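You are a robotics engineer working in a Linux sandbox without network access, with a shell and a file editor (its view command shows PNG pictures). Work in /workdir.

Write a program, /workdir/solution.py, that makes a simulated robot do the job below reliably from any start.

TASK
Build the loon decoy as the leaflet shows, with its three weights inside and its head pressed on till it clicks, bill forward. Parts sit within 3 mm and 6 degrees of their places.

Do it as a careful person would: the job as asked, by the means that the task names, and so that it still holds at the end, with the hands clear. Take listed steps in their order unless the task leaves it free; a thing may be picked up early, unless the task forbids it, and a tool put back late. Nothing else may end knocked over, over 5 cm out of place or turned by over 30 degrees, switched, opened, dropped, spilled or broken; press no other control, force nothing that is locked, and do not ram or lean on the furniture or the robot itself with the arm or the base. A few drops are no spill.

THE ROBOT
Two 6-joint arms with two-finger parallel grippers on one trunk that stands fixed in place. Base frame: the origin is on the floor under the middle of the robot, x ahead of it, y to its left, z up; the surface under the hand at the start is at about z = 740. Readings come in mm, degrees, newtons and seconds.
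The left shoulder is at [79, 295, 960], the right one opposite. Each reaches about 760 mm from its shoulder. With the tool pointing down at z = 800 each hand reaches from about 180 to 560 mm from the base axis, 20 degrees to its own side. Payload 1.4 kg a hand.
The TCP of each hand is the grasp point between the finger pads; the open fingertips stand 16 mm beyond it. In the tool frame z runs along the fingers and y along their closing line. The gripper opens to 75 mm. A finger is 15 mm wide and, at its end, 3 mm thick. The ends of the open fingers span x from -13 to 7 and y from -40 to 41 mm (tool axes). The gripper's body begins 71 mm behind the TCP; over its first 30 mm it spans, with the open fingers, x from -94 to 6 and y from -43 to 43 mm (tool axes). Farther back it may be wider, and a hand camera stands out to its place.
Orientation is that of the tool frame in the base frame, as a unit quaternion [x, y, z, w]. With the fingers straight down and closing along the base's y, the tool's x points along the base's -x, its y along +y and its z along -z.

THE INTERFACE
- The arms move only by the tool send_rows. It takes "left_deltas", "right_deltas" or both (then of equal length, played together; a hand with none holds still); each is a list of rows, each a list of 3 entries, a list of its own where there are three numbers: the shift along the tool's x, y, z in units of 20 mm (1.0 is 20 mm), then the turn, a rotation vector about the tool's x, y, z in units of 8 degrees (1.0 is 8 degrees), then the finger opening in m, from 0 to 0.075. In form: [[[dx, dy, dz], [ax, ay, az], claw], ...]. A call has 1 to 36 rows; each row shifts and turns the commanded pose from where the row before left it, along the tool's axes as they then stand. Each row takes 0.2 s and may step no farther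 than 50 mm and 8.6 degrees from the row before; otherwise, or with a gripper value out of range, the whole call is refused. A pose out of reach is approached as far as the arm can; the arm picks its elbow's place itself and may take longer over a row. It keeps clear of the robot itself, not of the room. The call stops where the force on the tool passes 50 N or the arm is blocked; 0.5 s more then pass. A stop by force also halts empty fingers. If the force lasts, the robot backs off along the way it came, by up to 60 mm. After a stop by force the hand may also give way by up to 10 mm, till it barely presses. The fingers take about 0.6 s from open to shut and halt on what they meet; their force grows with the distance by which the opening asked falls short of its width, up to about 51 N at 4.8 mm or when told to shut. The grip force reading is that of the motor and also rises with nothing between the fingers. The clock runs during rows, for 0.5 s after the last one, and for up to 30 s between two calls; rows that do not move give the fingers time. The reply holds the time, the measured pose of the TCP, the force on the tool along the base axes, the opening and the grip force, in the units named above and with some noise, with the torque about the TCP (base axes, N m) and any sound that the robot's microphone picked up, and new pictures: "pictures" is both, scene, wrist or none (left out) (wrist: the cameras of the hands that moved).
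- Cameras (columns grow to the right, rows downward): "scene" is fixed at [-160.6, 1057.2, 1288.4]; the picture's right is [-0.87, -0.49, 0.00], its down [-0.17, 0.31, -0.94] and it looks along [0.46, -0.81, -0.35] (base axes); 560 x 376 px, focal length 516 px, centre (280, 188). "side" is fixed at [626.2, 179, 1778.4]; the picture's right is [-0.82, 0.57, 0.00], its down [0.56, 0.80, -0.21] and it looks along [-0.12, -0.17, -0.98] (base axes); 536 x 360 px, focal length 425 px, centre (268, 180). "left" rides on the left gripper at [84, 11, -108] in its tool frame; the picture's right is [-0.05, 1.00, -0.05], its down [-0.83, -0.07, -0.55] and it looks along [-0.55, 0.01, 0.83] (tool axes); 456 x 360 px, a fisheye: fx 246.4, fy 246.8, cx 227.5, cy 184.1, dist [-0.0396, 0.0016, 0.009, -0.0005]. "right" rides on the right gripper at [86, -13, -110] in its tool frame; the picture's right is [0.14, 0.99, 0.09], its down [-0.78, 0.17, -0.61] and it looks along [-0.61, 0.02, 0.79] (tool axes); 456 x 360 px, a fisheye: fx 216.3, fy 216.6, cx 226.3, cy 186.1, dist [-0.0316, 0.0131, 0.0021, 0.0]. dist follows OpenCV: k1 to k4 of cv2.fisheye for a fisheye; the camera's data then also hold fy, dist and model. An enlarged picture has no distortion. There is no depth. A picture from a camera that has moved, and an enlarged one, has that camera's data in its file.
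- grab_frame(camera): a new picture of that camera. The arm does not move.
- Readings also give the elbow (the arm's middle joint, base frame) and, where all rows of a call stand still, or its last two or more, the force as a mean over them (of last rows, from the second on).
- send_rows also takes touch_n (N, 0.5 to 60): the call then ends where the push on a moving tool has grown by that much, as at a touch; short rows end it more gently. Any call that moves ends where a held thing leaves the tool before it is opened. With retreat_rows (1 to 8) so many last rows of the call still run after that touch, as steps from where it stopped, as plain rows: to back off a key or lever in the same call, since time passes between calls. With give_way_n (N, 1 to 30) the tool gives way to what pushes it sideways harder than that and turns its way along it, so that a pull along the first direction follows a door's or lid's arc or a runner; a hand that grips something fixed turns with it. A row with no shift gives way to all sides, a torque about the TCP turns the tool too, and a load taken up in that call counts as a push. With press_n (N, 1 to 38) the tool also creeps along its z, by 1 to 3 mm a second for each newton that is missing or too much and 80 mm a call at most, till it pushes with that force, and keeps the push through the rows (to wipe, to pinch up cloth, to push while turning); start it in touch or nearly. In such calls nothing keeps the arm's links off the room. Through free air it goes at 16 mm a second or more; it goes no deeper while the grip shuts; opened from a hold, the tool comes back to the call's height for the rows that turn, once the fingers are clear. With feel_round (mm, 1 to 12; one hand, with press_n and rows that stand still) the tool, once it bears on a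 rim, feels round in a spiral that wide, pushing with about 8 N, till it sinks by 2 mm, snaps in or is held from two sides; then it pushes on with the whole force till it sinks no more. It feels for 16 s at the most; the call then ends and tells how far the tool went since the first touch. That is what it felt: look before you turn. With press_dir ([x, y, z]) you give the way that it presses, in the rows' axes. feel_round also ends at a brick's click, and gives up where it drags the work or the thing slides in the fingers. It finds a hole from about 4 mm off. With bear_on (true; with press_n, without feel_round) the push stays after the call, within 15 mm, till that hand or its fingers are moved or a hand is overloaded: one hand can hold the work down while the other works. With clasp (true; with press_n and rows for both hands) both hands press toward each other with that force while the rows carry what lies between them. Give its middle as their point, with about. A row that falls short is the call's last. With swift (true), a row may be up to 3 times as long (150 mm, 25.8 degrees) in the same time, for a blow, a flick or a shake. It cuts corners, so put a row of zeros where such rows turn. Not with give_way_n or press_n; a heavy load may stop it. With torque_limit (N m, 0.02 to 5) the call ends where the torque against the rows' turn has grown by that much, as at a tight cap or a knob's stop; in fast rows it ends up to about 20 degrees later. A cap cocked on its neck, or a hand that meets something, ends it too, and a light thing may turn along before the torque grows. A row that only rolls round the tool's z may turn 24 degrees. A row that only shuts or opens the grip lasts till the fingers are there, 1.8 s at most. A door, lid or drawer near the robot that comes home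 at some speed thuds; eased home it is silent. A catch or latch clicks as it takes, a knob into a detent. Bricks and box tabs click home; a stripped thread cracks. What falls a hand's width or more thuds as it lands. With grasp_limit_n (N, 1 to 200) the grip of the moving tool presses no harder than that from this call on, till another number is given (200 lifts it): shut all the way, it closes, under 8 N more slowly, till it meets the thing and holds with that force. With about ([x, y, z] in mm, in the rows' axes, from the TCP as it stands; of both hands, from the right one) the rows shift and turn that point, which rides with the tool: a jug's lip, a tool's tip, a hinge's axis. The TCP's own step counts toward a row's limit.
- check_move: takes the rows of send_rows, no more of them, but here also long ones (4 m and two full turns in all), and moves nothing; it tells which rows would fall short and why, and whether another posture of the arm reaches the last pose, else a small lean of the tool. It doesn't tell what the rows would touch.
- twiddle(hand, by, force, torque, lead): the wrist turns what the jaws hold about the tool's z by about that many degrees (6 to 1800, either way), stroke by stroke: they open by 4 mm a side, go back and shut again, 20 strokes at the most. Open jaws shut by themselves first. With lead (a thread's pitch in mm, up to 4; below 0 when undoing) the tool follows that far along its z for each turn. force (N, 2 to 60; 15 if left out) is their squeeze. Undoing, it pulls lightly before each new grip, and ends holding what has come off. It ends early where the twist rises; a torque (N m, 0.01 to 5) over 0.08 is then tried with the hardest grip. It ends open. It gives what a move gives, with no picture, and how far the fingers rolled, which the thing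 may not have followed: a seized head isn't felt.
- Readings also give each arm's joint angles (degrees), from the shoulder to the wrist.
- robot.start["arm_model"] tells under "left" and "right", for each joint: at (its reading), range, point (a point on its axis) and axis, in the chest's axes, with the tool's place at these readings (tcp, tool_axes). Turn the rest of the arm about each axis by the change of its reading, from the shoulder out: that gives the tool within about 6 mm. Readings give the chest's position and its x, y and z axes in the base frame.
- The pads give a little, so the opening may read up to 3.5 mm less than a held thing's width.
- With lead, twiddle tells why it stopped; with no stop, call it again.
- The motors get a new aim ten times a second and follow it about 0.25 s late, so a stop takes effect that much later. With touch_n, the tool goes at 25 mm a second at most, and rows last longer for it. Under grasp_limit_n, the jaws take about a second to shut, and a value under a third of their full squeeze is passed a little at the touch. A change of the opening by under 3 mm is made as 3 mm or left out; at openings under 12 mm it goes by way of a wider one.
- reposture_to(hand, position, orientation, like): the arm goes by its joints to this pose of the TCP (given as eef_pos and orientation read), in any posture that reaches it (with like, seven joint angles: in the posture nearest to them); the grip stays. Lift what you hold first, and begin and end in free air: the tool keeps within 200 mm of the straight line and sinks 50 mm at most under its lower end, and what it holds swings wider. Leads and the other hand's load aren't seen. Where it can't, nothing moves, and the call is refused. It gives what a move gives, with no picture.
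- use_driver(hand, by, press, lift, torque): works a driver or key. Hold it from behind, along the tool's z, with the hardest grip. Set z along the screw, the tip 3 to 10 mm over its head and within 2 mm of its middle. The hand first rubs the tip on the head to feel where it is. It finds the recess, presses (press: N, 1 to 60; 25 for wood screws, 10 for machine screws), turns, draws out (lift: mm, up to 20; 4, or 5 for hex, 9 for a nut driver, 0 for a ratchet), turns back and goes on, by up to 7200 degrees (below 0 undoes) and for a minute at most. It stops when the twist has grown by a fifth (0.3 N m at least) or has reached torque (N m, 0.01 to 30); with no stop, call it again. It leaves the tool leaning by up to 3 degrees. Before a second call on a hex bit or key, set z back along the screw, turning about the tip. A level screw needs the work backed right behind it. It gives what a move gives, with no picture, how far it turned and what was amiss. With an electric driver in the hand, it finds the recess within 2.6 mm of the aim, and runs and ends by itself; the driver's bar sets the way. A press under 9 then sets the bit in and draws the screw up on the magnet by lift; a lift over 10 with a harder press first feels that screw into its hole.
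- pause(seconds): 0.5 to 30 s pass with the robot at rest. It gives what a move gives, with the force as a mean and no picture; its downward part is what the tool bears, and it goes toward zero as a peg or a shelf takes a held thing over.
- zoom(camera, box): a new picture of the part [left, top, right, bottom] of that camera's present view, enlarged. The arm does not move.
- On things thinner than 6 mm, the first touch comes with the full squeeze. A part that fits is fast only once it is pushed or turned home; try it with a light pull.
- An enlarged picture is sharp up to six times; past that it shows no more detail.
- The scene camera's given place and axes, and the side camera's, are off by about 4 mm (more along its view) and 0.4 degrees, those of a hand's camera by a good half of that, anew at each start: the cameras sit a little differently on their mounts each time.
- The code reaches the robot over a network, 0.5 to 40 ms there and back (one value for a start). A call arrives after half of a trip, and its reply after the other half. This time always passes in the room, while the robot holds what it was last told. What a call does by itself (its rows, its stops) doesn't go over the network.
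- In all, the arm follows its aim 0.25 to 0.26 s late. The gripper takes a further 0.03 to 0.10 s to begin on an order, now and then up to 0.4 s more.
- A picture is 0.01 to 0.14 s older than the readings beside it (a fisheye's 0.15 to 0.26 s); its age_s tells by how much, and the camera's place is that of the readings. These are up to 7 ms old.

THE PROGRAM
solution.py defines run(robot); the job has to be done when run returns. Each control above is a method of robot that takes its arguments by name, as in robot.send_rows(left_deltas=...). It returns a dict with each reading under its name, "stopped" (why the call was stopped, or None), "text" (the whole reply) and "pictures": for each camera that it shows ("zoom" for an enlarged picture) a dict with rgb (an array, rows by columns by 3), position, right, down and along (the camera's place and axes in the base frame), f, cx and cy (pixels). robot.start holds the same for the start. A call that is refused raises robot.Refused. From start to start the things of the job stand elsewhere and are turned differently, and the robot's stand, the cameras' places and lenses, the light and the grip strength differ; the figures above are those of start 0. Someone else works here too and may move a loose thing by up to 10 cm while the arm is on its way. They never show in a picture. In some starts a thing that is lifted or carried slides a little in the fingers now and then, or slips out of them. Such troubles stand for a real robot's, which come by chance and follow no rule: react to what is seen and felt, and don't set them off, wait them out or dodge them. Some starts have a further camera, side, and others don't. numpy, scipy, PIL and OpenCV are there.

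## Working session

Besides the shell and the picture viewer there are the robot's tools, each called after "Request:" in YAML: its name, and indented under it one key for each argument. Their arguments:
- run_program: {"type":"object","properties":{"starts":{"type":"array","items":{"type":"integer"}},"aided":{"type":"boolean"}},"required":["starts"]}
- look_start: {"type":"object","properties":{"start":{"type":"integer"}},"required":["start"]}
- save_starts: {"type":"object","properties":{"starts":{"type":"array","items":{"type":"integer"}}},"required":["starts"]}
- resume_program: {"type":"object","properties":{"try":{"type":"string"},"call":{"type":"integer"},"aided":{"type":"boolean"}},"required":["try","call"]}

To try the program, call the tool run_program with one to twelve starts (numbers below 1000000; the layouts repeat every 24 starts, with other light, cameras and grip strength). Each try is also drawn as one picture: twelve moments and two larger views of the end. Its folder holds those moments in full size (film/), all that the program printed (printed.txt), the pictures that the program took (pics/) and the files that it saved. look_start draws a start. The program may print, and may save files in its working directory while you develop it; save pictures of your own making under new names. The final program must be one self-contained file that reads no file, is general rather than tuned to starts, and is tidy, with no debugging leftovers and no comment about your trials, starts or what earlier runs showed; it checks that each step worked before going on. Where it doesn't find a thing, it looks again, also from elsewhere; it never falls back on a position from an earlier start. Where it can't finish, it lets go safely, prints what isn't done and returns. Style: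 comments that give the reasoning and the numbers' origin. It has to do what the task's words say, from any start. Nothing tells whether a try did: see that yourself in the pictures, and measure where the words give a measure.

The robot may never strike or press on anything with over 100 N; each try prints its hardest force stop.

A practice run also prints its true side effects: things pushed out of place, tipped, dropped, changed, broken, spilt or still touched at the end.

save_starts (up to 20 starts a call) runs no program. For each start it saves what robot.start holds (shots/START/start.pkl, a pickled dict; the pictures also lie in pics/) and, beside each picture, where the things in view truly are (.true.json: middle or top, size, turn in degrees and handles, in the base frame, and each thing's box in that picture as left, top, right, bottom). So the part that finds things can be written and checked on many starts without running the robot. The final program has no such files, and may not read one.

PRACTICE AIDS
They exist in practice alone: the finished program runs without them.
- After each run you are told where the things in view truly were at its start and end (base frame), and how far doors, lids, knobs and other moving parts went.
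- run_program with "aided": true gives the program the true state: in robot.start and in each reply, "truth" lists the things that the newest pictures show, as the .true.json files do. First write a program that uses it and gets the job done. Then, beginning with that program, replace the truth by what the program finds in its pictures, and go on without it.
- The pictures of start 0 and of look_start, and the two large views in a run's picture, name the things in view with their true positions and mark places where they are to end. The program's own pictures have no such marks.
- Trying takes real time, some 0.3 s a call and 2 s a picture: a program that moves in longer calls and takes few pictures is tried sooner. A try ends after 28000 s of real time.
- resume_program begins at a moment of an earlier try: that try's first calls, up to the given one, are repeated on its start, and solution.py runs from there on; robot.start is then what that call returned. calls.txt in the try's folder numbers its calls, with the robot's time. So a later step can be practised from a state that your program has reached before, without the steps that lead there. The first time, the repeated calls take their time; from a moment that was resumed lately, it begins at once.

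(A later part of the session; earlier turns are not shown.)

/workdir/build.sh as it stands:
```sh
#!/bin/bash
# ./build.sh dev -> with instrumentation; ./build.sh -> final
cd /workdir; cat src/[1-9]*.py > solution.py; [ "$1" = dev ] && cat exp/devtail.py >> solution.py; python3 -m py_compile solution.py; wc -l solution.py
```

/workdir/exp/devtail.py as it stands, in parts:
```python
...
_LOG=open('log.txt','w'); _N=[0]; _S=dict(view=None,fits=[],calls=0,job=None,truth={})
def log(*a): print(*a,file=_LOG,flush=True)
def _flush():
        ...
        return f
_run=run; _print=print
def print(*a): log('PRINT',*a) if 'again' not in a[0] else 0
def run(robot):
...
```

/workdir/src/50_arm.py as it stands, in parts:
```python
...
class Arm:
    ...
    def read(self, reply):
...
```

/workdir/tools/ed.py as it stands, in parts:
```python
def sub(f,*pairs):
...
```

```bash
cd /workdir && cat src/70_*.py
```

```text
# ---------------------------------------------------------------------------
# Planning: which hand takes a part how, and where it is set down to be taken anew.
# Costs are in points; about one point stands for a lean of the tool by three degrees.
# ---------------------------------------------------------------------------
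HOVER = 65  # the hand looks at a thing from this far above its place


def placed(poses, points):
    return points @ np.swapaxes(poses[..., :3, :3], -1, -2) + poses[..., None, :3, 3]


def under_chin(kind, T, tools):
    """Whether a finger would be under the chin of a standing head, with no way in from above."""
    return (kind is HEAD and T[2, 2] > 0.8) & (np.abs(tools[..., :3, 1] @ T[:3, 0]) > 0.5)


class Room:
    """The things to keep clear of. Each reaches down to the table, as the hand comes from above."""

    def __init__(self, world, things, towed=np.eye(4)):
        self.floor, self.clutter = world.table.pose[2, 3], world.clutter
        poses = [towed @ thing.pose if thing is world.decoy else thing.pose for thing in things]
        tops = [apply(T, s.points) for T, thing in zip(poses, things) for s in thing.shape.solids]
        self.solids = [Solid(np.vstack([top, top * [1, 1, 0] + (self.floor - 50) * Z]), DARK)
                       for top in tops + [STAND.points]]

    def clearance(self, points, limit=20.0):
        flat = points.reshape(-1, 3)
        out = np.full(len(flat), limit)
        for solid in self.solids:
            near = np.flatnonzero(flat[:, 2] < solid.points[:, 2].max() + limit)
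            for axis, values in enumerate(solid.points.T[:2]):
                near = near[(flat[near, axis] > values.min() - limit)
                            & (flat[near, axis] < values.max() + limit)]
            for some in np.array_split(near, len(near) // 5000 + 1):
                out[some] = np.minimum(out[some], solid.distance(flat[some]))
        return out.reshape(points.shape[:-1])

    def intrusion(self, points):
        """How deep points may be in the clutter: pins of 60 mm, or a leaflet that leans back."""
        cells = np.moveaxis((points - GRID[0, 0])[..., :2] / CELL, -1, 0)
        inside = ndimage.map_coordinates(self.clutter, cells, order=1, mode="nearest") + 6
        height = np.clip(1.4 * inside, 70, 200)
        return np.clip(np.minimum(inside, self.floor + height - points[..., 2]), 0, 40)

    def rate(self, arm, tools, opening):
        """The cost of working with the tool in each of these poses; inf where it can't."""
        cost = np.full(tools.shape[:-2], np.inf)
        able = tools[..., 2, 2] < -0.5
        slack = np.minimum(arm.solve(tools[able])[1], arm.solve(shift(HOVER * Z) @ tools[able])[1])
        able[able] = slack > 5
        tools, slack, hand = tools[able], slack[slack > 5], hand_points(opening)
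        points = placed(tools, hand)
        margin = 0.06 * np.maximum(norm(hand) - 35, 0)  # a tool 3 degrees off moves far points more
        room = (self.clearance(points) - margin).min(-1)
        above = (points[..., 2] - margin).min(-1) - self.floor
        lean = degrees_between(tools[:, :3, 2], -Z)
        cost[able] = np.where(
            (room > 0.5) & (above > 2),
            0.3 * lean + 0.1 * np.maximum(lean - 28, 0) ** 2 + 1.5 * np.maximum(15 - slack, 0)
            + np.maximum(7 - room, 0) ** 2 + 3 * self.intrusion(points).max(-1)
            + (100 * np.abs(tools[:, 2, 1]) if opening else 0), np.inf)
        return cost

    def best_tools(self, arm, poses, grasps, departures, opening):
        """For each grasp, the least cost and its tool pose over a part's equivalent poses.

        A departure is (yaw, roll, pitch, lift, cost): the tool is turned about its pads and lifted.
        """
        exact, tools = poses[:, None] @ grasps, []
        pad, across = (exact @ PAD)[..., :3, 3], exact[..., :3, 1].reshape(-1, 3)
        for yaw, roll, pitch, lift, _ in departures:
            R = rot(np.radians(yaw) * Z) @ rot(np.radians(roll * np.cross(across, Z) + pitch * across))
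            tools.append(pose(R.reshape(pad.shape + (3,)) @ exact[..., :3, :3], pad + lift * Z))
        tools = np.concatenate(tools) @ inv(PAD)
        extra = np.repeat([departure[-1] for departure in departures], len(poses))
        cost = self.rate(arm, tools, opening) + extra[:, None]
        return cost.min(0), tools[cost.argmin(0), np.arange(len(grasps))]


# Fingers that shut a little askew pull a loose part straight. A part that is let go leaning a
# little rocks upright, and one that is on its pegs or in its well drops the last few mm.
EXACT = [(0, 0, 0, 0, 0)]
ASKEW = [(yaw, roll, 0, 0.5 * abs(roll), 2.5 * abs(yaw) + abs(roll))
         for yaw in (0, -10, 10) for roll in (0, -7, 7)]
LEANING = [(0, 0, pitch, 0.35 * abs(pitch), 2 * abs(pitch)) for pitch in (0, -5, 5)]
TIPPING = EXACT + [(0, roll, 0, 16, 20) for roll in (-33, 33)]
EARLY = [(0, 0, 0, lift, 3 * lift) for lift in (0, 3, 6)]
SET_DOWN = 45  # the cost of setting a part down and taking it anew


class Plan:
    """The cheapest way of one part to its seat, as things lie now or after towing the decoy."""

    def __init__(self, world, part, seat, towed=np.eye(4)):
        self.world, self.part, self.kind = world, part, part.kind
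        self.room = Room(world, world.known(part), towed)
        self.seat = towed @ world.decoy.pose @ seat
        # The bill juts out beyond the hull, so it may meet the robot's stand.
        self.blocked = STAND.solids[0].distance(apply(self.seat, part.shape.points)).min() < 5
        grasps, self.awkward = self.kind.grasps, self.kind.awkward
        # For each arm and grasp, the cost from holding the part so to having it seated.
        self.onward = np.array([self.seating(arm, grasps)[0] for arm in world.arms]) + self.awkward
        self.stops, self.overturned = None, part.pose[2, 2] < -0.5

    def taking(self, arm, T, departures=EXACT):
        cost, tools = self.room.best_tools(arm, T @ self.kind.alike, self.kind.grasps, departures,
                                           self.kind.width + 14)
        return np.where(under_chin(self.kind, T, tools), np.inf, cost), tools

    def seating(self, arm, grasps):
        cost, tools = self.room.best_tools(arm, self.seat @ self.kind.alike, grasps,
                                           EXACT if self.kind is HEAD else EARLY, self.kind.width + 6)
        return cost + (np.inf if self.blocked else 0), tools

    def leaving(self, arm, T, grasps):
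        departures = TIPPING
        if self.kind in (WEIGHT, COLLAR, HEAD):
            departures = LEANING if T[2, 2] > 0.9 else EXACT
        return self.room.best_tools(arm, T @ self.kind.alike, grasps, departures,
                                    self.kind.width + 14)

    def free_poses(self):
        """Poses on bare table, near the middles of the two arms' ranges and of their overlap."""
        places = GRID[18:90:6, 50:255:6].reshape(-1, 3) + self.room.floor * Z
        rests = self.kind.rests[:None if self.kind is HEAD or self.overturned else 1]
        for rest, yaw in itertools.product(rests, range(0, self.kind.period, 30)):
            points = apply(rest, self.part.shape.points)
            low, high = points.min(0), points.max(0)
            ground = box(np.linspace(low[0], high[0], 9), np.linspace(low[1], high[1], 4), [5])
            poses = shift(places) @ turn(Z, yaw)
            points = placed(poses, ground)
            cost = (20 * (35 - self.room.clearance(points, 35.0).min(-1))
                    + 200 * self.room.intrusion(points).max(-1))
            for middle in ((330, 0), (380, 220), (380, -220), (330, -400)):
                best = np.argmin(cost + norm(places[:, :2] - middle))
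                if cost[best] < 400:
                    yield poses[best] @ rest

    def add_stops(self):
        """Lets the part be set down on its way, up to three times."""
        arms, grasps = self.world.arms, self.kind.grasps
        self.stops = list(self.free_poses())
        take = np.array([[self.taking(arm, T)[0] for arm in arms] for T in self.stops])
        leave = np.array([[self.leaving(arm, T, grasps)[0] for arm in arms] for T in self.stops])
        for _ in range(3 if self.stops else 0):
            self.from_stop = SET_DOWN + (take + self.onward).min((1, 2))
            by_stop = (leave + self.from_stop[:, None, None]).min(0) + self.awkward
            self.onward = np.minimum(self.onward, by_stop)

    def pick(self):
        """The arm, the grasp and the tool's pose to take the part with; None if there is none."""
        departures = EXACT if self.kind in (WEIGHT, COLLAR) else ASKEW
        costs, tools = zip(*(self.taking(arm, self.part.pose, departures) for arm in self.world.arms))
        if np.isinf(costs).all():
            return None
        if np.min(costs + self.onward) > np.min(costs) + np.min(self.onward) + SET_DOWN + 10:
            self.add_stops()
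        total = costs + self.onward
        a, g = np.unravel_index(total.argmin(), total.shape)
        if np.isinf(total[a, g]):
            return None
        self.cost = total[a, g]
        return self.world.arms[a], self.kind.grasps[g], tools[a][g]

    def place(self, arm):
        """For the part as the arm holds it: whether it goes to its seat, and the tool's pose."""
        grasp = inv(self.part.local)[None]
        (cost,), (tool,) = self.seating(arm, grasp)
        ways = [(cost, True, tool)]
        if cost > np.min(self.onward) + SET_DOWN + 30:
            if self.stops is None:
                self.add_stops()
            for T, rest_of_way in zip(self.stops, self.from_stop):
                (cost,), (tool,) = self.leaving(arm, T, grasp)
                ways.append((cost + min(rest_of_way, 1000), False, tool))
        cost, seated, tool = min(ways, key=lambda way: way[0])
        return seated, tool if np.isfinite(cost) else None

    def slides(self):
        """Ways to shove the part along the table: (contact, direction, length, pose after)."""
        T, shape = self.part.pose, self.part.shape
        points = apply(T, shape.points)
        ground = points * [1, 1, 0] + (self.room.floor + 11) * Z
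        body = Solid(np.vstack([ground - 9 * Z, ground + 9 * Z]), DARK)
        for way in circle(1, 0, n=18):
            side = np.cross(Z, way)
            levers = (ground - body.centre) @ side
            for lever in np.linspace(levers.min(), levers.max(), 7)[1:-1]:
                behind = body.centre + lever * side - 200 * way
                contact = behind + way * body.entry(behind, way[None], 0)
                face = body.planes[np.argmax(body.planes @ np.r_[contact, 1]), :3]
                moved = np.eye(4)
                for length in range(5, 76 if dot(face, way) < -0.92 else 0, 5):
                    # The part trails the finger as friction lets it: it turns as if its weight
                    # lay on a ring of half its radius.
                    finger = apply(moved, contact)
                    arm_ = finger - apply(moved, body.centre)
                    swing = np.cross(arm_, 5 * way) / (dot(arm_, arm_) + shape.radius ** 2 / 4)
                    moved = nudged(np.eye(4), np.r_[5 * way, swing], finger) @ moved
                    now = apply(moved, ground[::3])
                    if (self.room.clearance(now).min() < 0 or self.room.intrusion(now).max()
                            > self.room.intrusion(ground[::3]).max() + 2):
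                        break
                    if length % 15 == 0:
                        yield contact, way, length, moved @ T

    def shove(self):
        """The arm, first and last tool pose of a shove that brings the part into a hand's range."""
        arms, slides = self.world.arms, list(self.slides())
        pads = (self.kind.alike[:, None] @ self.kind.grasps).reshape(-1, 4, 4)

        def promise(T):
            tools = T @ pads
            tools = tools[tools[:, 2, 2] < max(-0.85, tools[:, 2, 2].min() + 0.1)]
            return -2 * min(max(arm.solve(tools)[1].max() for arm in arms), 25)

        slides.sort(key=lambda slide_: promise(slide_[3]) + 0.2 * slide_[2])
        yaw, lean, roll = np.array(list(itertools.product(
            range(-90, 91, 15), range(0, 56, 9), range(-90, 91, 45))), float).T
        attitudes = turn(Z, yaw) @ turn(Y, -lean) @ turn(Z, roll) @ DOWN @ inv(PAD)
        whole, ways = Room(self.world, self.world.known()), []
        for contact, way, length, T in slides:
            after = min(min(self.taking(arm, T)[0].min() for arm in arms), 300 + promise(T))
            first = shift(contact - np.outer((15, 25, 35), way) + 2 * Z)[:, None] @ attitudes
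            last = shift(way * (length + 8)) @ first
            for arm in arms:
                cost = (whole.rate(arm, first, 0) + self.room.rate(arm, last, 0)) / 2
                best = np.unravel_index(cost.argmin(), cost.shape)
                if np.isfinite(cost[best]):
                    ways.append((cost[best] + after + 0.2 * length, arm, first[best], last[best], T))
            if len(ways) > 15:
                break
        return min(ways, key=lambda way: way[0])[1:] if ways else None


def plan_tow(world, part, seat, cost_now):
    """How to tow the decoy by its neck peg to where the seat is easier to get at, if there is a way.

    Gives the arm with its tool's first and last pose.
    """
    decoy, room, rest = world.decoy, Room(world, world.known()), Room(world, world.known(world.decoy))
    peg = decoy.pose @ shift([NECK, 0, DECK])
    firsts = peg @ np.array([tool for tool, _ in pinches([0], [27], range(0, 360, 15))])
    taking = [room.rate(arm, firsts, 34) for arm in world.arms]
    outline, middle, ways = apply(decoy.pose, decoy.shape.solids[0].points), decoy.pose[:3, 3], []

    def towed(step):
        return nudged(np.eye(4), step, middle)

    for length in (0, 35, 70, 105, 140):
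        for way, angle in itertools.product(circle(length, 0, n=12 if length else 1), (0, -0.5, 0.5)):
            step = np.r_[way, 0, 0, angle]
            swept = placed(np.array([towed(share * step) for share in np.linspace(0, 1, 9)]), outline)
            gap, intrusion = rest.clearance(swept).min(-1), rest.intrusion(swept).max(-1)
            if gap.min() >= min(gap[0] - 1, 5) and intrusion.max() < intrusion[0] + 2:
                after = Plan(world, part, seat, towed(step))
                for arm, cost in zip(world.arms, taking):
                    cost = (cost + after.room.rate(arm, towed(step) @ firsts, 34)) / 2
                    first = firsts[cost.argmin()]
                    if after.onward.min() < cost_now - 25 and np.isfinite(cost.min()):
                        ways.append((cost.min() + after.onward.min() + 0.1 * length + 10 * abs(angle),
                                     arm, first, towed(step) @ first))
        if ways and min(way[0] for way in ways) < 35:
            break
    return min(ways, key=lambda way: way[0])[1:] if ways else None
```

```bash
cd /workdir && cat src/80_*.py src/90_*.py; cat tools/ed.py tools/lg.sh
```

```text
# ---------------------------------------------------------------------------
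# The job.
# ---------------------------------------------------------------------------
PARK = np.array([-75.0, 0, 100, 70, 90, 0])  # joint angles with the hand high and out to its side
LOOKOUTS = ((400, -50), (610, -80), (600, -380), (340, -380), (360, 230), (610, 230))
GUARD = 14  # N; a move that meets this much has touched something. Friction alone reads up to 10.


class Stuck(Exception):
    """The job can't go on."""


def lifted(T, mm):
    return shift(mm * Z) @ T


class Job:
    def __init__(self, robot):
        self.world = World(robot)
        self.decoy, self.table = self.world.decoy, self.world.table
        self.arm = self.world.arms[1]  # the arm at work; the other one is parked
        self.taken_at = None  # the tool's pose where it took what it holds
        self.done = 0

    def held(self):
        return next((thing for thing in self.world.things if thing.carrier is self.arm), None)

    # Moves ------------------------------------------------------------------

    def check(self, arrived):
        """Raises a setback if a move was stopped, or if the load has left the fingers."""
        part = self.held()
        if part and self.arm.width < 8:
            self.world.lose(part)
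            raise Setback(f"the {part.kind.name} slipped out of the fingers")
        if not arrived:
            raise Setback(self.arm.reply["stopped"])

    def travel(self, arm, T):
        """Goes up as far as needed, swings over and comes down to T."""
        part = self.held() if arm is self.arm else None
        room, points = Room(self.world, self.world.known(part)), hand_points(max(arm.width, arm.opening))
        if part:
            points = np.vstack([points, apply(part.local, part.shape.points)])
        ways = []
        for height in room.floor + np.arange(60, 270, 20):
            ends = [lifted(end, max(height - end[2, 3], 0)) for end in (arm.pose, T)]
            (first, last), slack = arm.solve(np.array(ends))
            path = np.linspace(first, last, int(np.abs(last - first).max() / 4) + 2)
            swept = placed(arm.pose_at(np.linspace(first, last, 2 * len(path))), points)
            cost = (10 * (20 - room.clearance(swept).min()) + 5 * room.intrusion(swept).max()
                    + 10 * max(room.floor + 20 - swept[..., 2].min(), 0)
                    + 0.3 * height + 50 * max(1 - slack.min(), 0))
            ways.append((cost, ends, path))
        _, (up, over), path = min(ways, key=lambda way: way[0])
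        if up[2, 3] > arm.pose[2, 3] + 2:
            self.check(arm.move(up))
        self.check(arm.follow(path[1:]))
        self.check(arm.move(T))

    def use(self, arm):
        """Makes arm the one at work and gets the other one out of its way."""
        for other in self.world.arms:
            if other is not arm:
                self.park(other)
        self.arm = arm

    def park(self, arm):
        if np.abs(arm.joints - PARK).max() > 5:
            self.travel(arm, arm.pose_at(np.r_[arm.joints[0], PARK[1:]]))
            self.check(arm.follow(np.linspace(arm.joints, PARK, 22)[1:]))

    def reach(self, T, mm=2.5):
        """Goes slowly toward T until it is within mm. False if something is in the way."""
        arm = self.arm
        way, force = unit((T - arm.pose)[:3, 3]), arm.force
        for share in (1, 0.7, 0.7, 0.6, 0.6):
            before = arm.pose
            arrived = arm.move(between(before, T, share), 5, touch_n=GUARD)
            self.check(True)
            # A stop may be the joints' friction, so it only counts if the tool gets no farther.
            stopped = not arrived and norm((arm.pose - before)[:3, 3]) < 1.5
            left = (T - arm.pose)[:3, 3]
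            if norm(left) < mm or stopped or dot(force - arm.force, way) > 0.6 * GUARD:
                break
        return dot(left, way) < 5

    # Looking ------------------------------------------------------------------

    def hover_over(self, spot, distance, yaw):
        """Aims a hand's camera at a spot of the table from above, turned by about yaw."""
        yaws, lean, toward = np.array(list(itertools.product(
            range(-120, 121, 30), range(0, 46, 9), range(0, 360, 30))), float).T
        # The spot is put 20 degrees off the tool's z, where the fingers don't hide it.
        sights = (self.table.pose @ shift([*spot[:2], 0]) @ turn(Z, toward) @ turn(Y, lean)
                  @ shift(distance * Z) @ turn(Z, yaws - toward) @ turn(Y, 20) @ DOWN)
        ways = []
        for arm in [self.arm] if self.held() else self.world.arms:
            tools = sights @ shift(-arm.camera[:3, 3])
            able = (arm.solve(tools)[1] > 5) & (tools[:, 2, 3] > self.table.pose[2, 3] + 165)
            cost = lean + 0.25 * np.abs(yaws - yaw) + 10 * (arm is not self.arm) + 1000 * ~able
            ways.append((cost.min(), arm, tools[cost.argmin()]))
        cost, arm, tool = min(ways, key=lambda way: way[0])
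        if cost < 1000:
            self.use(arm)
            self.travel(arm, tool)
            arm.grip(0)

    def look_over(self, spot, distance, yaw, any_way_up):
        self.hover_over(spot, distance, yaw)
        self.world.search(self.arm, any_way_up)

    def survey(self):
        for arm in self.world.arms:
            self.world.calibrate(arm, arm.look())
        for spot in LOOKOUTS:
            self.look_over(spot, 410, 0, False)
        self.find(HULL)
        self.world.map_clutter()

    def find(self, kind):
        """A part of this kind. A lost one is sought where it was, then all over from other sides."""
        parts = [thing for thing in self.world.things if thing.kind is kind]
        near = [(part.last_place, distance, yaw, True) for distance, yaw in ((400, 90), (330, -90))
                for part in parts if part.last_place is not None]
        all_over = [(spot, distance, yaw, True)
                    for distance, yaw in ((350, -70), (330, 70)) for spot in LOOKOUTS]
        for lookout in near + all_over + [None]:
            found = [part for part in parts if part.carrier]
            if found:
                return self.held() if self.held() in found else found[0]
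            if lookout:
                self.look_over(*lookout)
        raise Stuck(f"the {kind.name} is nowhere to be seen")

    def sight(self, view, thing):
        if not self.world.track(self.arm, view, thing):
            self.world.lose(thing)
            raise Setback(f"the {thing.kind.name} isn't where it was")

    def sight_held(self, view):
        """Finds how the part sits in the fingers; it may have slid or swung since the last look."""
        part = self.held()
        part.doubt((0.7, 0.3, 0.7), (0.5, 1.5, 0.5))
        if not self.world.track(self.arm, view, part, 20):
            self.put_back()
            raise Setback(f"the {part.kind.name} isn't properly in the fingers")

    # Handling -------------------------------------------------------------------

    def approach(self, part, tool):
        """Brings the hand down to a pose that was planned at a part, steering by the part."""
        arm, relative = self.arm, inv(part.pose) @ tool
        self.travel(arm, lifted(tool, HOVER))
        view = arm.look()
        if arm.width > 20:
            self.world.calibrate(arm, view)
        self.world.glance(arm, view, but=part)
        for height in (35, 28):
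            self.sight(view or arm.look(), part)
            step = step_between(tool, part.pose @ relative, np.zeros(3))
            if norm(step[:3]) > 12 or norm(step[3:]) > np.radians(10):
                raise Setback(f"the {part.kind.name} lies otherwise than planned for")
            view, tool = None, part.pose @ relative
            arm.settle(lifted(tool, height), 3 if height > 30 else 1)
        if not self.reach(tool, 1.5):
            self.world.lose(part)
            raise Setback(f"the fingers met something on their way to the {part.kind.name}")

    def pick(self, part, arm, grasp, tool):
        self.use(arm)
        width = min(part.kind.width, np.ptp(part.shape.points @ grasp[:3, 1]))
        room = Room(self.world, self.world.known())
        arm.opening = max(np.arange(width + 8, min(width + 27, 75), 3.0), key=lambda opening:
                          room.clearance(apply(tool, hand_points(opening))).min() + 0.02 * opening)
        self.approach(part, tool)
        askew = degrees_between(tool[:3, 1], (part.pose @ part.kind.alike @ grasp)[:, :3, 1]).min() > 4
        arm.grip(0)
        if askew and arm.width > width + 0.5:
            arm.grip(arm.width + 5)
            arm.grip(0)
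        if not width - 6 < arm.width < width + 7:
            arm.grip(width + 14)
            self.world.lose(part)
            raise Setback(f"the fingers missed the {part.kind.name}")
        self.taken_at = arm.pose
        part.put(arm, inv(grasp), 2, 5 if askew else 2)
        self.check(arm.move(lifted(arm.pose, HOVER), 12))
        self.sight_held(arm.look())

    def release(self, spare):
        self.arm.grip(self.arm.width + spare)
        self.arm.grip(self.arm.opening)

    def withdraw(self, part):
        """Takes the open fingers away from a part without catching on it."""
        arm = self.arm
        if under_chin(part.kind, part.pose, arm.pose):
            self.check(arm.move(shift(-40 * unit(arm.pose[:3, 2] * [1, 1, 0.3])) @ arm.pose, 8))
        self.check(arm.move(lifted(arm.pose, 55), 9))

    def set_down(self, tool):
        """Lowers the held part on to the table at about this pose of the tool, and lets it go."""
        arm, part = self.arm, self.held()
        lowest = apply(inv(self.table.pose) @ tool @ part.local, part.shape.points)[:, 2].min()
        self.check(arm.move(lifted(tool, 20 - lowest)))
        tipping = abs(tool[2, 1]) > 0.6
        self.reach(lifted(tool, -lowest + (3 if tipping else -0.5)))
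        self.release(9 if tipping else 24 if part.kind is HEAD else 14)
        self.world.lay(part, part.pose, 12 if tipping else 5, 6)
        if tipping:  # the part lies on the lower finger, and slides off as that is drawn away
            self.check(arm.move(shift(-45 * unit(tool[:3, 2] * [1, 1, 0]) + Z) @ arm.pose, 10))
        self.withdraw(part)

    def put_back(self):
        arm, part = self.arm, self.held()
        self.travel(arm, lifted(self.taken_at, HOVER))
        self.reach(self.taken_at)
        self.release(14)
        self.world.lose(part)
        arm.move(lifted(arm.pose, HOVER), 10)

    def shove(self, part, arm, first, last, after):
        """Pushes a part along the table with the shut fingers."""
        self.use(arm)
        arm.opening = 0.0
        self.approach(part, first)
        self.reach(last @ inv(first) @ arm.pose)
        self.check(arm.move(shift(6 * unit((first - last)[:3, 3])) @ arm.pose))
        self.world.lay(part, after, 15, 12)
        self.check(arm.move(lifted(arm.pose, HOVER), 12))

    def tow(self, arm, first, last):
        """Draws the decoy along the table by its neck peg."""
        self.use(arm)
        arm.opening = 34.0
        self.approach(self.decoy, first)
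        arm.grip(0)
        before = arm.pose
        arm.move(last @ inv(first) @ before, 5, touch_n=2 * GUARD)
        self.world.lay(self.decoy, arm.pose @ inv(before) @ self.decoy.pose, 10, 8)
        self.release(22)
        self.check(arm.move(lifted(arm.pose, HOVER), 10))
        self.sight(arm.look(), self.decoy)

    def insert(self, part, seat, tool):
        """Steers the held part over its seat, with both in one picture, and lowers it in."""
        arm, kind, decoy = self.arm, part.kind, self.decoy
        planned = inv(decoy.pose) @ tool @ part.local
        seat = min(seat @ kind.alike, key=lambda T: np.abs(T - planned)[:3, :3].sum())
        early = (planned - seat)[2, 3]

        def aim(height, aside=(0, 0)):
            return decoy.pose @ shift([*aside, height]) @ seat @ inv(part.local)

        def height():
            return (inv(decoy.pose) @ part.pose - seat)[2, 3]

        self.travel(arm, aim(kind.entry + 35))
        arm.sounds = ""
        for aside in ((0, 0), (0, 0), (1.5, 0), (-1.5, 0), (0, 1.5), (0, -1.5)):
            for gap in (12, 5, 4, 4):
                view = arm.look()
                self.check(True)
                self.sight_held(view)
                self.sight(view, decoy)
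                if norm((aim(early) - tool)[:3, 3]) > 25 or arm.solve(aim(0))[1] < 0:
                    raise Setback("the way to the seat has changed")
                miss = norm((aim(height(), aside) - arm.pose)[:3, 3])
                arm.settle(aim(kind.entry + gap, aside))
                if gap < 12 and miss < 1.2:
                    break
            self.reach(aim(early - 1.5, aside))
            decoy.doubt(1.5 * FLAT[0], FLAT[1])
            if height() < kind.entry - 5:
                view = arm.look()
                self.sight(view, decoy)
                self.world.track(arm, view, part, 20)
                off = inv(decoy.pose @ seat) @ part.pose
                if (norm(off[:2, 3]) < 4 and height() < kind.entry - 4
                        and degrees_between(off[:3, 2], Z) < 8):
                    return seat
            self.check(arm.move(aim(kind.entry + 14)))
        raise Setback(f"the {kind.name} doesn't go on to its seat")

    def press_home(self):
        """Presses the head down until it clicks. The soft arm adds about 1 N for each mm asked."""
        arm, start, asked = self.arm, self.arm.pose, 0

        def clicked():
            return "snap" in arm.sounds or "click" in arm.sounds

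        while not clicked() and arm.force[2] < 44 and asked < 80:
            upright = between(arm.pose, lifted(start, (arm.pose - start)[2, 3]), 0.3)
            if not arm.move(lifted(upright, -4)):
                break
            asked += 4
        else:
            arm.move(lifted(arm.pose, max(asked - (start - arm.pose)[2, 3], 0)), 5)
        if not clicked():
            raise Setback("the head didn't click")

    def sits(self, part, seat):
        """Whether a new picture shows the part within the task's 3 mm and 6 degrees of its seat."""
        arm, view = self.arm, self.arm.look()
        part.put(self.decoy, seat, (1, 1, 3), 3)
        if not (self.world.track(arm, view, self.decoy) and self.world.track(arm, view, part, 10)):
            return False
        off = inv(seat) @ part.local
        return norm(off[:3, 3]) < 3 and np.degrees(norm(rotvec(off[:3, :3]))) < 6

    def confirm(self, part, seat):
        """Lets go of the part, sees that it sits in its place, and counts it to the decoy."""
        decoy = self.decoy
        self.release(20 if part.kind is HEAD else 8)
        part.put(decoy, seat, 0, 0)
        self.withdraw(part)
        for yaw in (0, 80, -80, None):
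            if self.sits(part, seat):
                break
            if yaw is None:
                self.world.lose(part)
                raise Setback(f"the {part.kind.name} doesn't sit in its place")
            self.hover_over(part.pose[:3, 3], 320, yaw)
        decoy.shape += part.shape.moved(seat)
        self.world.things.remove(part)

    # The steps ------------------------------------------------------------------

    def advance(self, kind, seat):
        """Brings a part one stage nearer to its seat. True once it is there."""
        while self.world.missed:
            thing = self.world.missed.pop()
            if not thing.carrier:
                self.look_over(thing.last_place, 340, 0, True)
        self.find(HULL)
        part = self.find(kind)
        self.find(HULL)
        plan = Plan(self.world, part, seat)
        if part is not self.held():
            choice = plan.onward.min() > 60 and plan_tow(self.world, part, seat, plan.onward.min())
            if choice:
                self.tow(*choice)
                return False
            choice = plan.pick()
            if not choice:
                choice = plan.shove()
                if not choice:
                    raise Stuck(f"no hand can get at the {kind.name}")
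                self.shove(part, *choice)
                return False
            self.pick(part, *choice)
        if not self.decoy.carrier:
            return False
        to_seat, tool = plan.place(self.arm)
        if tool is None:
            self.put_back()
        elif to_seat:
            seat = self.insert(part, seat, tool)
            if kind is HEAD:
                self.press_home()
            self.confirm(part, seat)
            return True
        else:
            self.travel(self.arm, lifted(tool, HOVER))
            self.sight_held(self.arm.look())
            self.set_down(tool)
        return False

    def back_off(self):
        """Gets the hand up and away from whatever it was doing."""
        arm = self.arm
        arm.move(lifted(arm.pose, max(self.table.pose[2, 3] + 130 - arm.pose[2, 3], 10)), 10)

    def build(self):
        self.survey()
        for kind, seat in STEPS:
            for _ in range(12):
                try:
                    if self.advance(kind, shift(seat)):
                        break
                except Setback as setback:
                    print(f"Trying again: {setback}")
                    self.back_off()
            else:
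                raise Stuck(f"the {kind.name} could not be fitted")
            self.done += 1

    def finish(self):
        if self.held():
            self.put_back()
        self.back_off()
        self.park(self.arm)


def run(robot):
    job = Job(robot)
    try:
        job.build()
    except (Stuck, Setback, robot.Refused) as reason:
        left = ", ".join(kind.name for kind, _ in STEPS[job.done:])
        print(f"Not finished: {reason}. Still to fit: {left}.")
    job.finish()
def sub(f,*pairs):
    import glob
    p=glob.glob(f'/workdir/src/{f}*.py')[0] if f[0].isdigit() else '/workdir/'+f
    s=open(p).read()
    for a,b in zip(pairs[::2],pairs[1::2]):
        assert s.count(a)==1,(p,s.count(a),a[:80])
        s=s.replace(a,b)
    open(p,'w').write(s)
#!/bin/bash
# lg.sh RUN FROM TO [kfilter]: log between patterns; sighting lines only those matching kfilter
f=$(ls -d /workdir/runs/*$1 | tail -1)/log.txt
awk -v a="$2" -v b="$3" '$0~a{f=1} f{print} f&&b!=""&&$0~b{exit}' $f | awk -v k="${4:-NONE}" '!/^      k/ || $0~k' | sed -E 's/ +/ /g; s/\[ /[/g; s/\. /\ /g; s/\.\]/]/g; s/ cpu[0-9]+//' | cut -c1-${W:-150}
```

```bash
cd /workdir && python3 - <<'E'
exec(open('tools/ed.py').read())
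sub('exp/devtail.py',"def log(*a): print(*a,file=_LOG,flush=True)","_print=print\ndef log(*a): _print(*a,file=_LOG,flush=True)","_run=run; _print=print","_run=run")
E
./build.sh dev
```

```text
1831 solution.py
```

Request:
run_program:
  starts: [0]
  aided: true

```text
start 0: the program ran to its end; ended at 690 s after 543 calls; force stops 0; side effects: none; picture: runs/019_start0/film.png
truly, at the start (base frame, mm): decoy hull middle [494.0, 25.0, 779.0], turned -78.0 degrees; decoy wing middle [533.0, 248.0, 753.0], turned -87.0 degrees; decoy wing middle [456.0, 269.0, 753.0], turned -89.0 degrees; ballast weight middle [661.0, -61.0, 754.0], turned -153.0 degrees; ballast weight middle [394.0, -62.0, 754.0], turned 166.0 degrees; ballast weight middle [437.0, -219.0, 754.0], turned -114.0 degrees; decoy back middle [642.0, 107.0, 763.0], turned 110.0 degrees; decoy tail middle [330.0, 114.0, 753.0], turned -16.0 degrees; striped collar middle [384.0, 23.0, 748.0], turned 132.0 degrees; decoy head middle [650.0, -184.0, 754.0], turned -126.0 degrees; reel rung middle [416.0, 420.0, 771.0], turned -91.0 degrees; reel rung middle [500.0, 391.0, 771.0], turned -50.0 degrees; reel rung middle [395.0, 483.0, 771.0], turned -94.0 degrees; reel rung middle [514.0, 474.0, 771.0], turned -99.0 degrees; reel knob middle [583.0, 482.0, 751.0], turned -118.0 degrees
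truly, at the end (base frame, mm): decoy hull middle [491.0, 22.0, 779.0], turned -76.0 degrees; decoy wing middle [533.0, 16.0, 793.0], turned -77.0 degrees; decoy wing middle [458.0, -2.0, 793.0], turned -77.0 degrees; ballast weight middle [483.0, 57.0, 782.0], turned -173.0 degrees; ballast weight middle [492.0, 20.0, 782.0], turned 73.0 degrees; ballast weight middle [501.0, -17.0, 782.0], turned -75.0 degrees; decoy back middle [492.0, 20.0, 803.0], turned 104.0 degrees; decoy tail middle [518.0, -87.0, 793.0], turned -77.0 degrees; striped collar middle [469.0, 114.0, 788.0], turned 174.0 degrees; decoy head middle [461.0, 145.0, 831.0], turned -76.0 degrees; reel rung middle [395.0, 483.0, 771.0], turned -94.0 degrees; reel rung middle [416.0, 420.0, 771.0], turned -91.0 degrees; reel wall plate middle [488.0, 653.0, 804.0], turned -84.0 degrees
JUDGE OK [] n9 worst 1.4 snap True done 9
```

Request:
run_program:
  starts: [3,5,7,9,12,14]
  aided: true

```text
start 3: the program ran to its end; ended at 328 s after 168 calls; force stops 0; side effects: none; picture: runs/020_start3/film.png
truly, at the start (base frame, mm): decoy hull middle [507.0, -28.0, 775.0], turned -76.0 degrees; decoy wing middle [506.0, 272.0, 748.0], turned -81.0 degrees; decoy wing middle [344.0, 127.0, 748.0], turned -68.0 degrees; ballast weight middle [327.0, -53.0, 750.0], turned -71.0 degrees; ballast weight middle [389.0, -337.0, 750.0], turned -48.0 degrees; ballast weight middle [419.0, -265.0, 750.0], turned -39.0 degrees; decoy back middle [567.0, 332.0, 759.0], turned -92.0 degrees; decoy tail middle [647.0, 45.0, 748.0], turned -122.0 degrees; striped collar middle [405.0, -131.0, 744.0], turned 30.0 degrees; decoy head middle [521.0, -294.0, 749.0], turned 45.0 degrees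; reel rung middle [426.0, 365.0, 766.0], turned -130.0 degrees; reel rung middle [362.0, 410.0, 766.0], turned -140.0 degrees; reel rung middle [415.0, 417.0, 766.0], turned -114.0 degrees
truly, at the end (base frame, mm): decoy hull middle [492.0, 11.0, 775.0], turned -76.0 degrees; decoy wing middle [489.0, 211.0, 748.0], turned -56.0 degrees; decoy wing middle [344.0, 127.0, 748.0], turned -68.0 degrees; ballast weight middle [327.0, -53.0, 750.0], turned -71.0 degrees; ballast weight middle [389.0, -337.0, 750.0], turned -48.0 degrees; ballast weight middle [419.0, -265.0, 750.0], turned -39.0 degrees; decoy back middle [568.0, 332.0, 759.0], turned -92.0 degrees; decoy tail middle [647.0, 45.0, 748.0], turned -122.0 degrees; striped collar middle [405.0, -131.0, 744.0], turned 30.0 degrees; decoy head middle [521.0, -294.0, 749.0], turned 45.0 degrees; reel rung middle [362.0, 410.0, 766.0], turned -140.0 degrees; reel rung middle [415.0, 417.0, 766.0], turned -114.0 degrees; reel wall plate middle [431.0, 609.0, 799.0], turned -113.0 degrees; reel rung middle [443.0, 456.0, 766.0], turned -104.0 degrees; reel rung middle [426.0, 365.0, 766.0], turned -130.0 degrees; pegged disc middle [376.0, 824.0, 751.0], turned -84.0 degrees
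JUDGE FAIL ['wing', 'wing', 'weight', 'weight', 'weight', 'back', 'tail', 'collar', 'head'] n9 worst 438.8 snap False done 0

start 5: the program ran to its end; ended at 458 s after 344 calls; force stops 0; side effects: none; picture: runs/020_start5/film.png
truly, at the start (base frame, mm): decoy hull middle [502.0, -134.0, 772.0], turned -117.0 degrees; decoy wing middle [598.0, 103.0, 745.0], turned -91.0 degrees; decoy wing middle [501.0, 98.0, 745.0], turned -99.0 degrees; ballast weight middle [197.0, -406.0, 747.0], turned -148.0 degrees; ballast weight middle [277.0, -151.0, 747.0], turned 175.0 degrees; ballast weight middle [619.0, -365.0, 747.0], turned 180.0 degrees; decoy back middle [400.0, 70.0, 756.0], turned -68.0 degrees; decoy tail middle [641.0, -172.0, 745.0], turned 167.0 degrees; striped collar middle [484.0, -511.0, 741.0], turned -77.0 degrees; decoy head middle [514.0, -432.0, 746.0], turned 169.0 degrees; reel rung middle [563.0, 365.0, 763.0], turned -116.0 degrees; reel rung middle [533.0, 255.0, 763.0], turned -156.0 degrees; reel rung middle [613.0, 371.0, 763.0], turned -129.0 degrees; reel rung middle [629.0, 205.0, 763.0], turned -102.0 degrees
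truly, at the end (base frame, mm): decoy hull middle [508.0, -130.0, 772.0], turned -117.0 degrees; decoy wing middle [536.0, -162.0, 785.0], turned -117.0 degrees; decoy wing middle [466.0, -127.0, 785.0], turned -117.0 degrees; ballast weight middle [197.0, -406.0, 747.0], turned -148.0 degrees; ballast weight middle [525.0, -98.0, 775.0], turned 99.0 degrees; ballast weight middle [508.0, -132.0, 775.0], turned 166.0 degrees; decoy back middle [400.0, 70.0, 756.0], turned -68.0 degrees; decoy tail middle [641.0, -172.0, 745.0], turned 167.0 degrees; striped collar middle [484.0, -511.0, 741.0], turned -77.0 degrees; decoy head middle [514.0, -432.0, 746.0], turned 169.0 degrees
JUDGE FAIL ['weight', 'back', 'tail', 'collar', 'head'] n9 worst 472.2 snap False done 4

start 7: the program ran to its end; ended at 741 s after 444 calls; force stops 0; side effects: none; picture: runs/020_start7/film.png
truly, at the start (base frame, mm): decoy hull middle [549.0, -244.0, 779.0], turned -98.0 degrees; decoy wing middle [654.0, -52.0, 753.0], turned -144.0 degrees; decoy wing middle [456.0, -46.0, 753.0], turned -105.0 degrees; ballast weight middle [335.0, -245.0, 754.0], turned -49.0 degrees; ballast weight middle [406.0, -294.0, 754.0], turned 134.0 degrees; ballast weight middle [484.0, -453.0, 754.0], turned -115.0 degrees; decoy back middle [657.0, -263.0, 763.0], turned -82.0 degrees; decoy tail middle [384.0, -172.0, 753.0], turned 151.0 degrees; striped collar middle [250.0, -460.0, 748.0], turned 112.0 degrees; decoy head middle [567.0, -557.0, 754.0], turned 71.0 degrees; reel rung middle [548.0, 269.0, 771.0], turned -104.0 degrees
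truly, at the end (base frame, mm): decoy hull middle [553.0, -212.0, 779.0], turned -125.0 degrees; decoy wing middle [575.0, -247.0, 793.0], turned -125.0 degrees; decoy wing middle [513.0, -202.0, 793.0], turned -126.0 degrees; ballast weight middle [530.0, -245.0, 782.0], turned -144.0 degrees; ballast weight middle [573.0, -182.0, 782.0], turned 26.0 degrees; ballast weight middle [552.0, -214.0, 782.0], turned -77.0 degrees; decoy back middle [636.0, -236.0, 763.0], turned -129.0 degrees; decoy tail middle [488.0, -304.0, 793.0], turned -126.0 degrees; striped collar middle [250.0, -460.0, 748.0], turned 112.0 degrees; decoy head middle [567.0, -557.0, 754.0], turned 71.0 degrees
JUDGE FAIL ['back', 'collar', 'head'] n9 worst 485.3 snap False done 6

start 9: the program ran to its end; ended at 562 s after 425 calls; force stops 0; side effects: none; picture: runs/020_start9/film.png
truly, at the start (base frame, mm): decoy hull middle [479.0, -218.0, 783.0], turned -170.0 degrees; decoy wing middle [525.0, 96.0, 757.0], turned -95.0 degrees; decoy wing middle [340.0, 125.0, 757.0], turned -109.0 degrees; ballast weight middle [400.0, -357.0, 758.0], turned 104.0 degrees; ballast weight middle [537.0, -525.0, 758.0], turned 26.0 degrees; ballast weight middle [504.0, -395.0, 758.0], turned -22.0 degrees; decoy back middle [590.0, 164.0, 767.0], turned -102.0 degrees; decoy tail middle [643.0, -445.0, 757.0], turned -156.0 degrees; striped collar middle [643.0, -11.0, 753.0], turned 15.0 degrees; decoy head middle [245.0, -456.0, 758.0], turned -95.0 degrees; reel rung middle [480.0, 392.0, 775.0], turned -84.0 degrees; reel rung middle [418.0, 261.0, 775.0], turned -129.0 degrees; reel rung middle [484.0, 329.0, 775.0], turned -130.0 degrees; reel wall plate middle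 [467.0, 548.0, 808.0], turned -67.0 degrees; reel rung middle [490.0, 263.0, 775.0], turned -143.0 degrees; pegged disc middle [488.0, 706.0, 760.0], turned -93.0 degrees
truly, at the end (base frame, mm): decoy hull middle [480.0, -218.0, 783.0], turned -170.0 degrees; decoy wing middle [472.0, -258.0, 797.0], turned -170.0 degrees; decoy wing middle [458.0, -182.0, 797.0], turned -170.0 degrees; ballast weight middle [478.0, -217.0, 786.0], turned 159.0 degrees; ballast weight middle [441.0, -225.0, 786.0], turned 86.0 degrees; ballast weight middle [516.0, -211.0, 786.0], turned -14.0 degrees; decoy back middle [479.0, -217.0, 807.0], turned -170.0 degrees; decoy tail middle [369.0, -236.0, 797.0], turned -170.0 degrees; striped collar middle [573.0, -201.0, 793.0], turned 27.0 degrees; decoy head middle [605.0, -196.0, 835.0], turned -171.0 degrees; reel wall plate middle [467.0, 548.0, 808.0], turned -67.0 degrees; reel rung middle [480.0, 392.0, 775.0], turned -84.0 degrees
JUDGE OK [] n9 worst 1.7 snap True done 9

start 12: the program ran to its end; ended at 1199 s after 793 calls; force stops 0; side effects: none; picture: runs/020_start12/film.png
truly, at the start (base frame, mm): decoy hull middle [550.0, -207.0, 785.0], turned -110.0 degrees; decoy wing middle [672.0, 97.0, 758.0], turned -100.0 degrees; decoy wing middle [540.0, 89.0, 758.0], turned -123.0 degrees; ballast weight middle [485.0, -566.0, 759.0], turned -10.0 degrees; ballast weight middle [387.0, -407.0, 759.0], turned 1.0 degrees; ballast weight middle [344.0, -500.0, 759.0], turned 141.0 degrees; decoy back middle [423.0, -183.0, 769.0], turned -103.0 degrees; decoy tail middle [681.0, -222.0, 758.0], turned -97.0 degrees; striped collar middle [311.0, -253.0, 754.0], turned 60.0 degrees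; decoy head middle [618.0, -490.0, 759.0], turned 105.0 degrees; reel rung middle [554.0, 277.0, 776.0], turned -79.0 degrees
truly, at the end (base frame, mm): decoy hull middle [551.0, -206.0, 785.0], turned -109.0 degrees; decoy wing middle [583.0, -233.0, 798.0], turned -109.0 degrees; decoy wing middle [509.0, -208.0, 798.0], turned -109.0 degrees; ballast weight middle [562.0, -173.0, 787.0], turned 69.0 degrees; ballast weight middle [550.0, -209.0, 787.0], turned 42.0 degrees; ballast weight middle [538.0, -244.0, 788.0], turned -148.0 degrees; decoy back middle [550.0, -208.0, 809.0], turned -109.0 degrees; decoy tail middle [514.0, -312.0, 798.0], turned -110.0 degrees; striped collar middle [582.0, -116.0, 794.0], turned 42.0 degrees; decoy head middle [316.0, -7.0, 759.0], turned 48.0 degrees
JUDGE FAIL ['head'] n9 worst 297.0 snap False done 8

start 14: the program ran to its end; ended at 715 s after 507 calls; force stops 0; side effects: none; picture: runs/020_start14/film.png
truly, at the start (base frame, mm): decoy hull middle [408.0, 56.0, 783.0], turned 9.0 degrees; decoy wing middle [511.0, 312.0, 756.0], turned -91.0 degrees; decoy wing middle [422.0, 276.0, 756.0], turned -69.0 degrees; ballast weight middle [431.0, -260.0, 757.0], turned -154.0 degrees; ballast weight middle [654.0, 206.0, 757.0], turned -161.0 degrees; ballast weight middle [521.0, -109.0, 757.0], turned 112.0 degrees; decoy back middle [649.0, 402.0, 767.0], turned -85.0 degrees; decoy tail middle [374.0, -170.0, 756.0], turned 136.0 degrees; striped collar middle [549.0, -187.0, 752.0], turned 38.0 degrees; decoy head middle [650.0, -86.0, 757.0], turned 62.0 degrees; reel rung middle [386.0, 466.0, 774.0], turned -128.0 degrees; reel rung middle [425.0, 487.0, 774.0], turned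 -85.0 degrees; reel rung middle [397.0, 557.0, 774.0], turned -103.0 degrees; reel rung middle [322.0, 599.0, 774.0], turned -87.0 degrees
truly, at the end (base frame, mm): decoy hull middle [408.0, 55.0, 783.0], turned 9.0 degrees; decoy wing middle [417.0, 96.0, 796.0], turned 10.0 degrees; decoy wing middle [430.0, 19.0, 796.0], turned 9.0 degrees; ballast weight middle [448.0, 61.0, 786.0], turned -161.0 degrees; ballast weight middle [410.0, 55.0, 785.0], turned 80.0 degrees; ballast weight middle [372.0, 50.0, 785.0], turned -117.0 degrees; decoy back middle [410.0, 56.0, 807.0], turned -171.0 degrees; decoy tail middle [519.0, 73.0, 796.0], turned 9.0 degrees; striped collar middle [313.0, 40.0, 792.0], turned -72.0 degrees; decoy head middle [283.0, 35.0, 834.0], turned 9.0 degrees; reel rung middle [322.0, 599.0, 774.0], turned -87.0 degrees; reel rung middle [397.0, 557.0, 774.0], turned -103.0 degrees; reel rung middle [386.0, 466.0, 774.0], turned -128.0 degrees; reel rung middle [425.0, 487.0, 774.0], turned -85.0 degrees; reel wall plate middle [397.0, 708.0, 807.0], turned -78.0 degrees
JUDGE OK [] n9 worst 1.2 snap True done 9
```

```bash
cd /workdir && tools/lg.sh 020_start3 ADVANCE END | grep -v TRUTH | head -70
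```

```text
ADVANCE wing+ [c42]
 pick left [507 274 736] yaw -81 tilt 0 | tool [503 304 757] yaw -81 tilt 30 roll -0 pad [-25 0 12.5] slack 29 [c42]
 reach True [0.9 -0.4 -0.8] F [-0.9, 0.2, 0.8]
 width 31.9
 insert tool [542 -2 799] yaw -76 tilt 30 slack 28 [c54]
 ! stopped in row 7 (left hand): the held thing left the tool
 LOSE wing+
 SETBACK the wing+ slipped out of the fingers [c55]
ADVANCE wing+ [c56]
 look_over [562.5 118.3 817.8] 340 0 True [c56]
 look_over [562.5 118.3 817.8] 400 90 True [c63]
 look_over [562.5 118.3 817.8] 330 -90 True [c70]
 look_over (400, -50) 350 -70 True [c77]
 look_over (610, -80) 350 -70 True [c86]
 look_over (600, -380) 350 -70 True [c93]
 look_over (340, -380) 350 -70 True [c97]
 look_over (360, 230) 350 -70 True [c104]
 look_over (610, 230) 350 -70 True [c111]
 look_over (400, -50) 330 70 True [c121]
 look_over (610, -80) 330 70 True [c126]
 look_over (600, -380) 330 70 True [c131]
 look_over (340, -380) 330 70 True [c140]
 look_over (360, 230) 330 70 True [c145]
 look_over (610, 230) 330 70 True [c155]
STUCK the wing+ is nowhere to be seen [c162]
PRINT Not finished: the wing+ is nowhere to be seen Still to fit: wing+, wing-, weight, weight, weight, tail, back, collar, head.
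JUDGE FAIL ['wing', 'wing', 'weight', 'weight', 'weight', 'back', 'tail', 'collar', 'head'] n9 worst 438.8 snap False done 0
END done 0 [c166] pics 69
```

```bash
cd /workdir && tools/lg.sh 020_start5 . END | grep -E "FOUND|LOSE|ADVANCE|SETBACK|STUCK|look_over|SEATED" | head -70
```

```text
 look_over (400, -50) 410 0 False [c2]
 FOUND hull [503 -140 737] yaw -119 tilt 0
 FOUND wing- [509 93 737] yaw -100 tilt 0
 FOUND back [407 67 737] yaw 110 tilt 0
 FOUND tail [643 -184 737] yaw 165 tilt 1
 FOUND weight [277 -148 737] yaw -149 tilt 0
 look_over (610, -80) 410 0 False [c21]
 FOUND wing+ [599 103 737] yaw -91 tilt 0
 look_over (600, -380) 410 0 False [c27]
 FOUND head [480 -460 756] yaw 170 tilt 88
 FOUND collar [487 -512 736] yaw -148 tilt 0
 FOUND weight [622 -365 736] yaw -151 tilt 0
 look_over (340, -380) 410 0 False [c36]
 look_over (360, 230) 410 0 False [c42]
 look_over (610, 230) 410 0 False [c52]
ADVANCE wing+ [c59]
ADVANCE wing+ [c85]
 SEATED wing+ [0.2 0.3 -0.7] [c118]
ADVANCE wing- [c118]
 LOSE hull
 SETBACK the hull isn't where it was [c148]
ADVANCE wing- [c149]
 look_over [502.3 -135.8 734.7] 340 0 True [c149]
 FOUND hull [509 -133 735] yaw -116 tilt 0
 SEATED wing- [0.3 -0.7 -0.6] [c177]
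ADVANCE weight [c177]
 SEATED weight [-0.2 0.1 1.8] [c215]
ADVANCE weight [c215]
 SEATED weight [-0.5 0.1 1.4] [c258]
ADVANCE weight [c258]
 look_over (400, -50) 350 -70 True [c258]
 look_over (610, -80) 350 -70 True [c263]
 look_over (600, -380) 350 -70 True [c267]
 look_over (340, -380) 350 -70 True [c272]
 look_over (360, 230) 350 -70 True [c278]
 look_over (610, 230) 350 -70 True [c288]
 look_over (400, -50) 330 70 True [c295]
 look_over (610, -80) 330 70 True [c302]
 look_over (600, -380) 330 70 True [c307]
 look_over (340, -380) 330 70 True [c315]
 look_over (360, 230) 330 70 True [c321]
 look_over (610, 230) 330 70 True [c331]
STUCK the weight is nowhere to be seen [c338]
```

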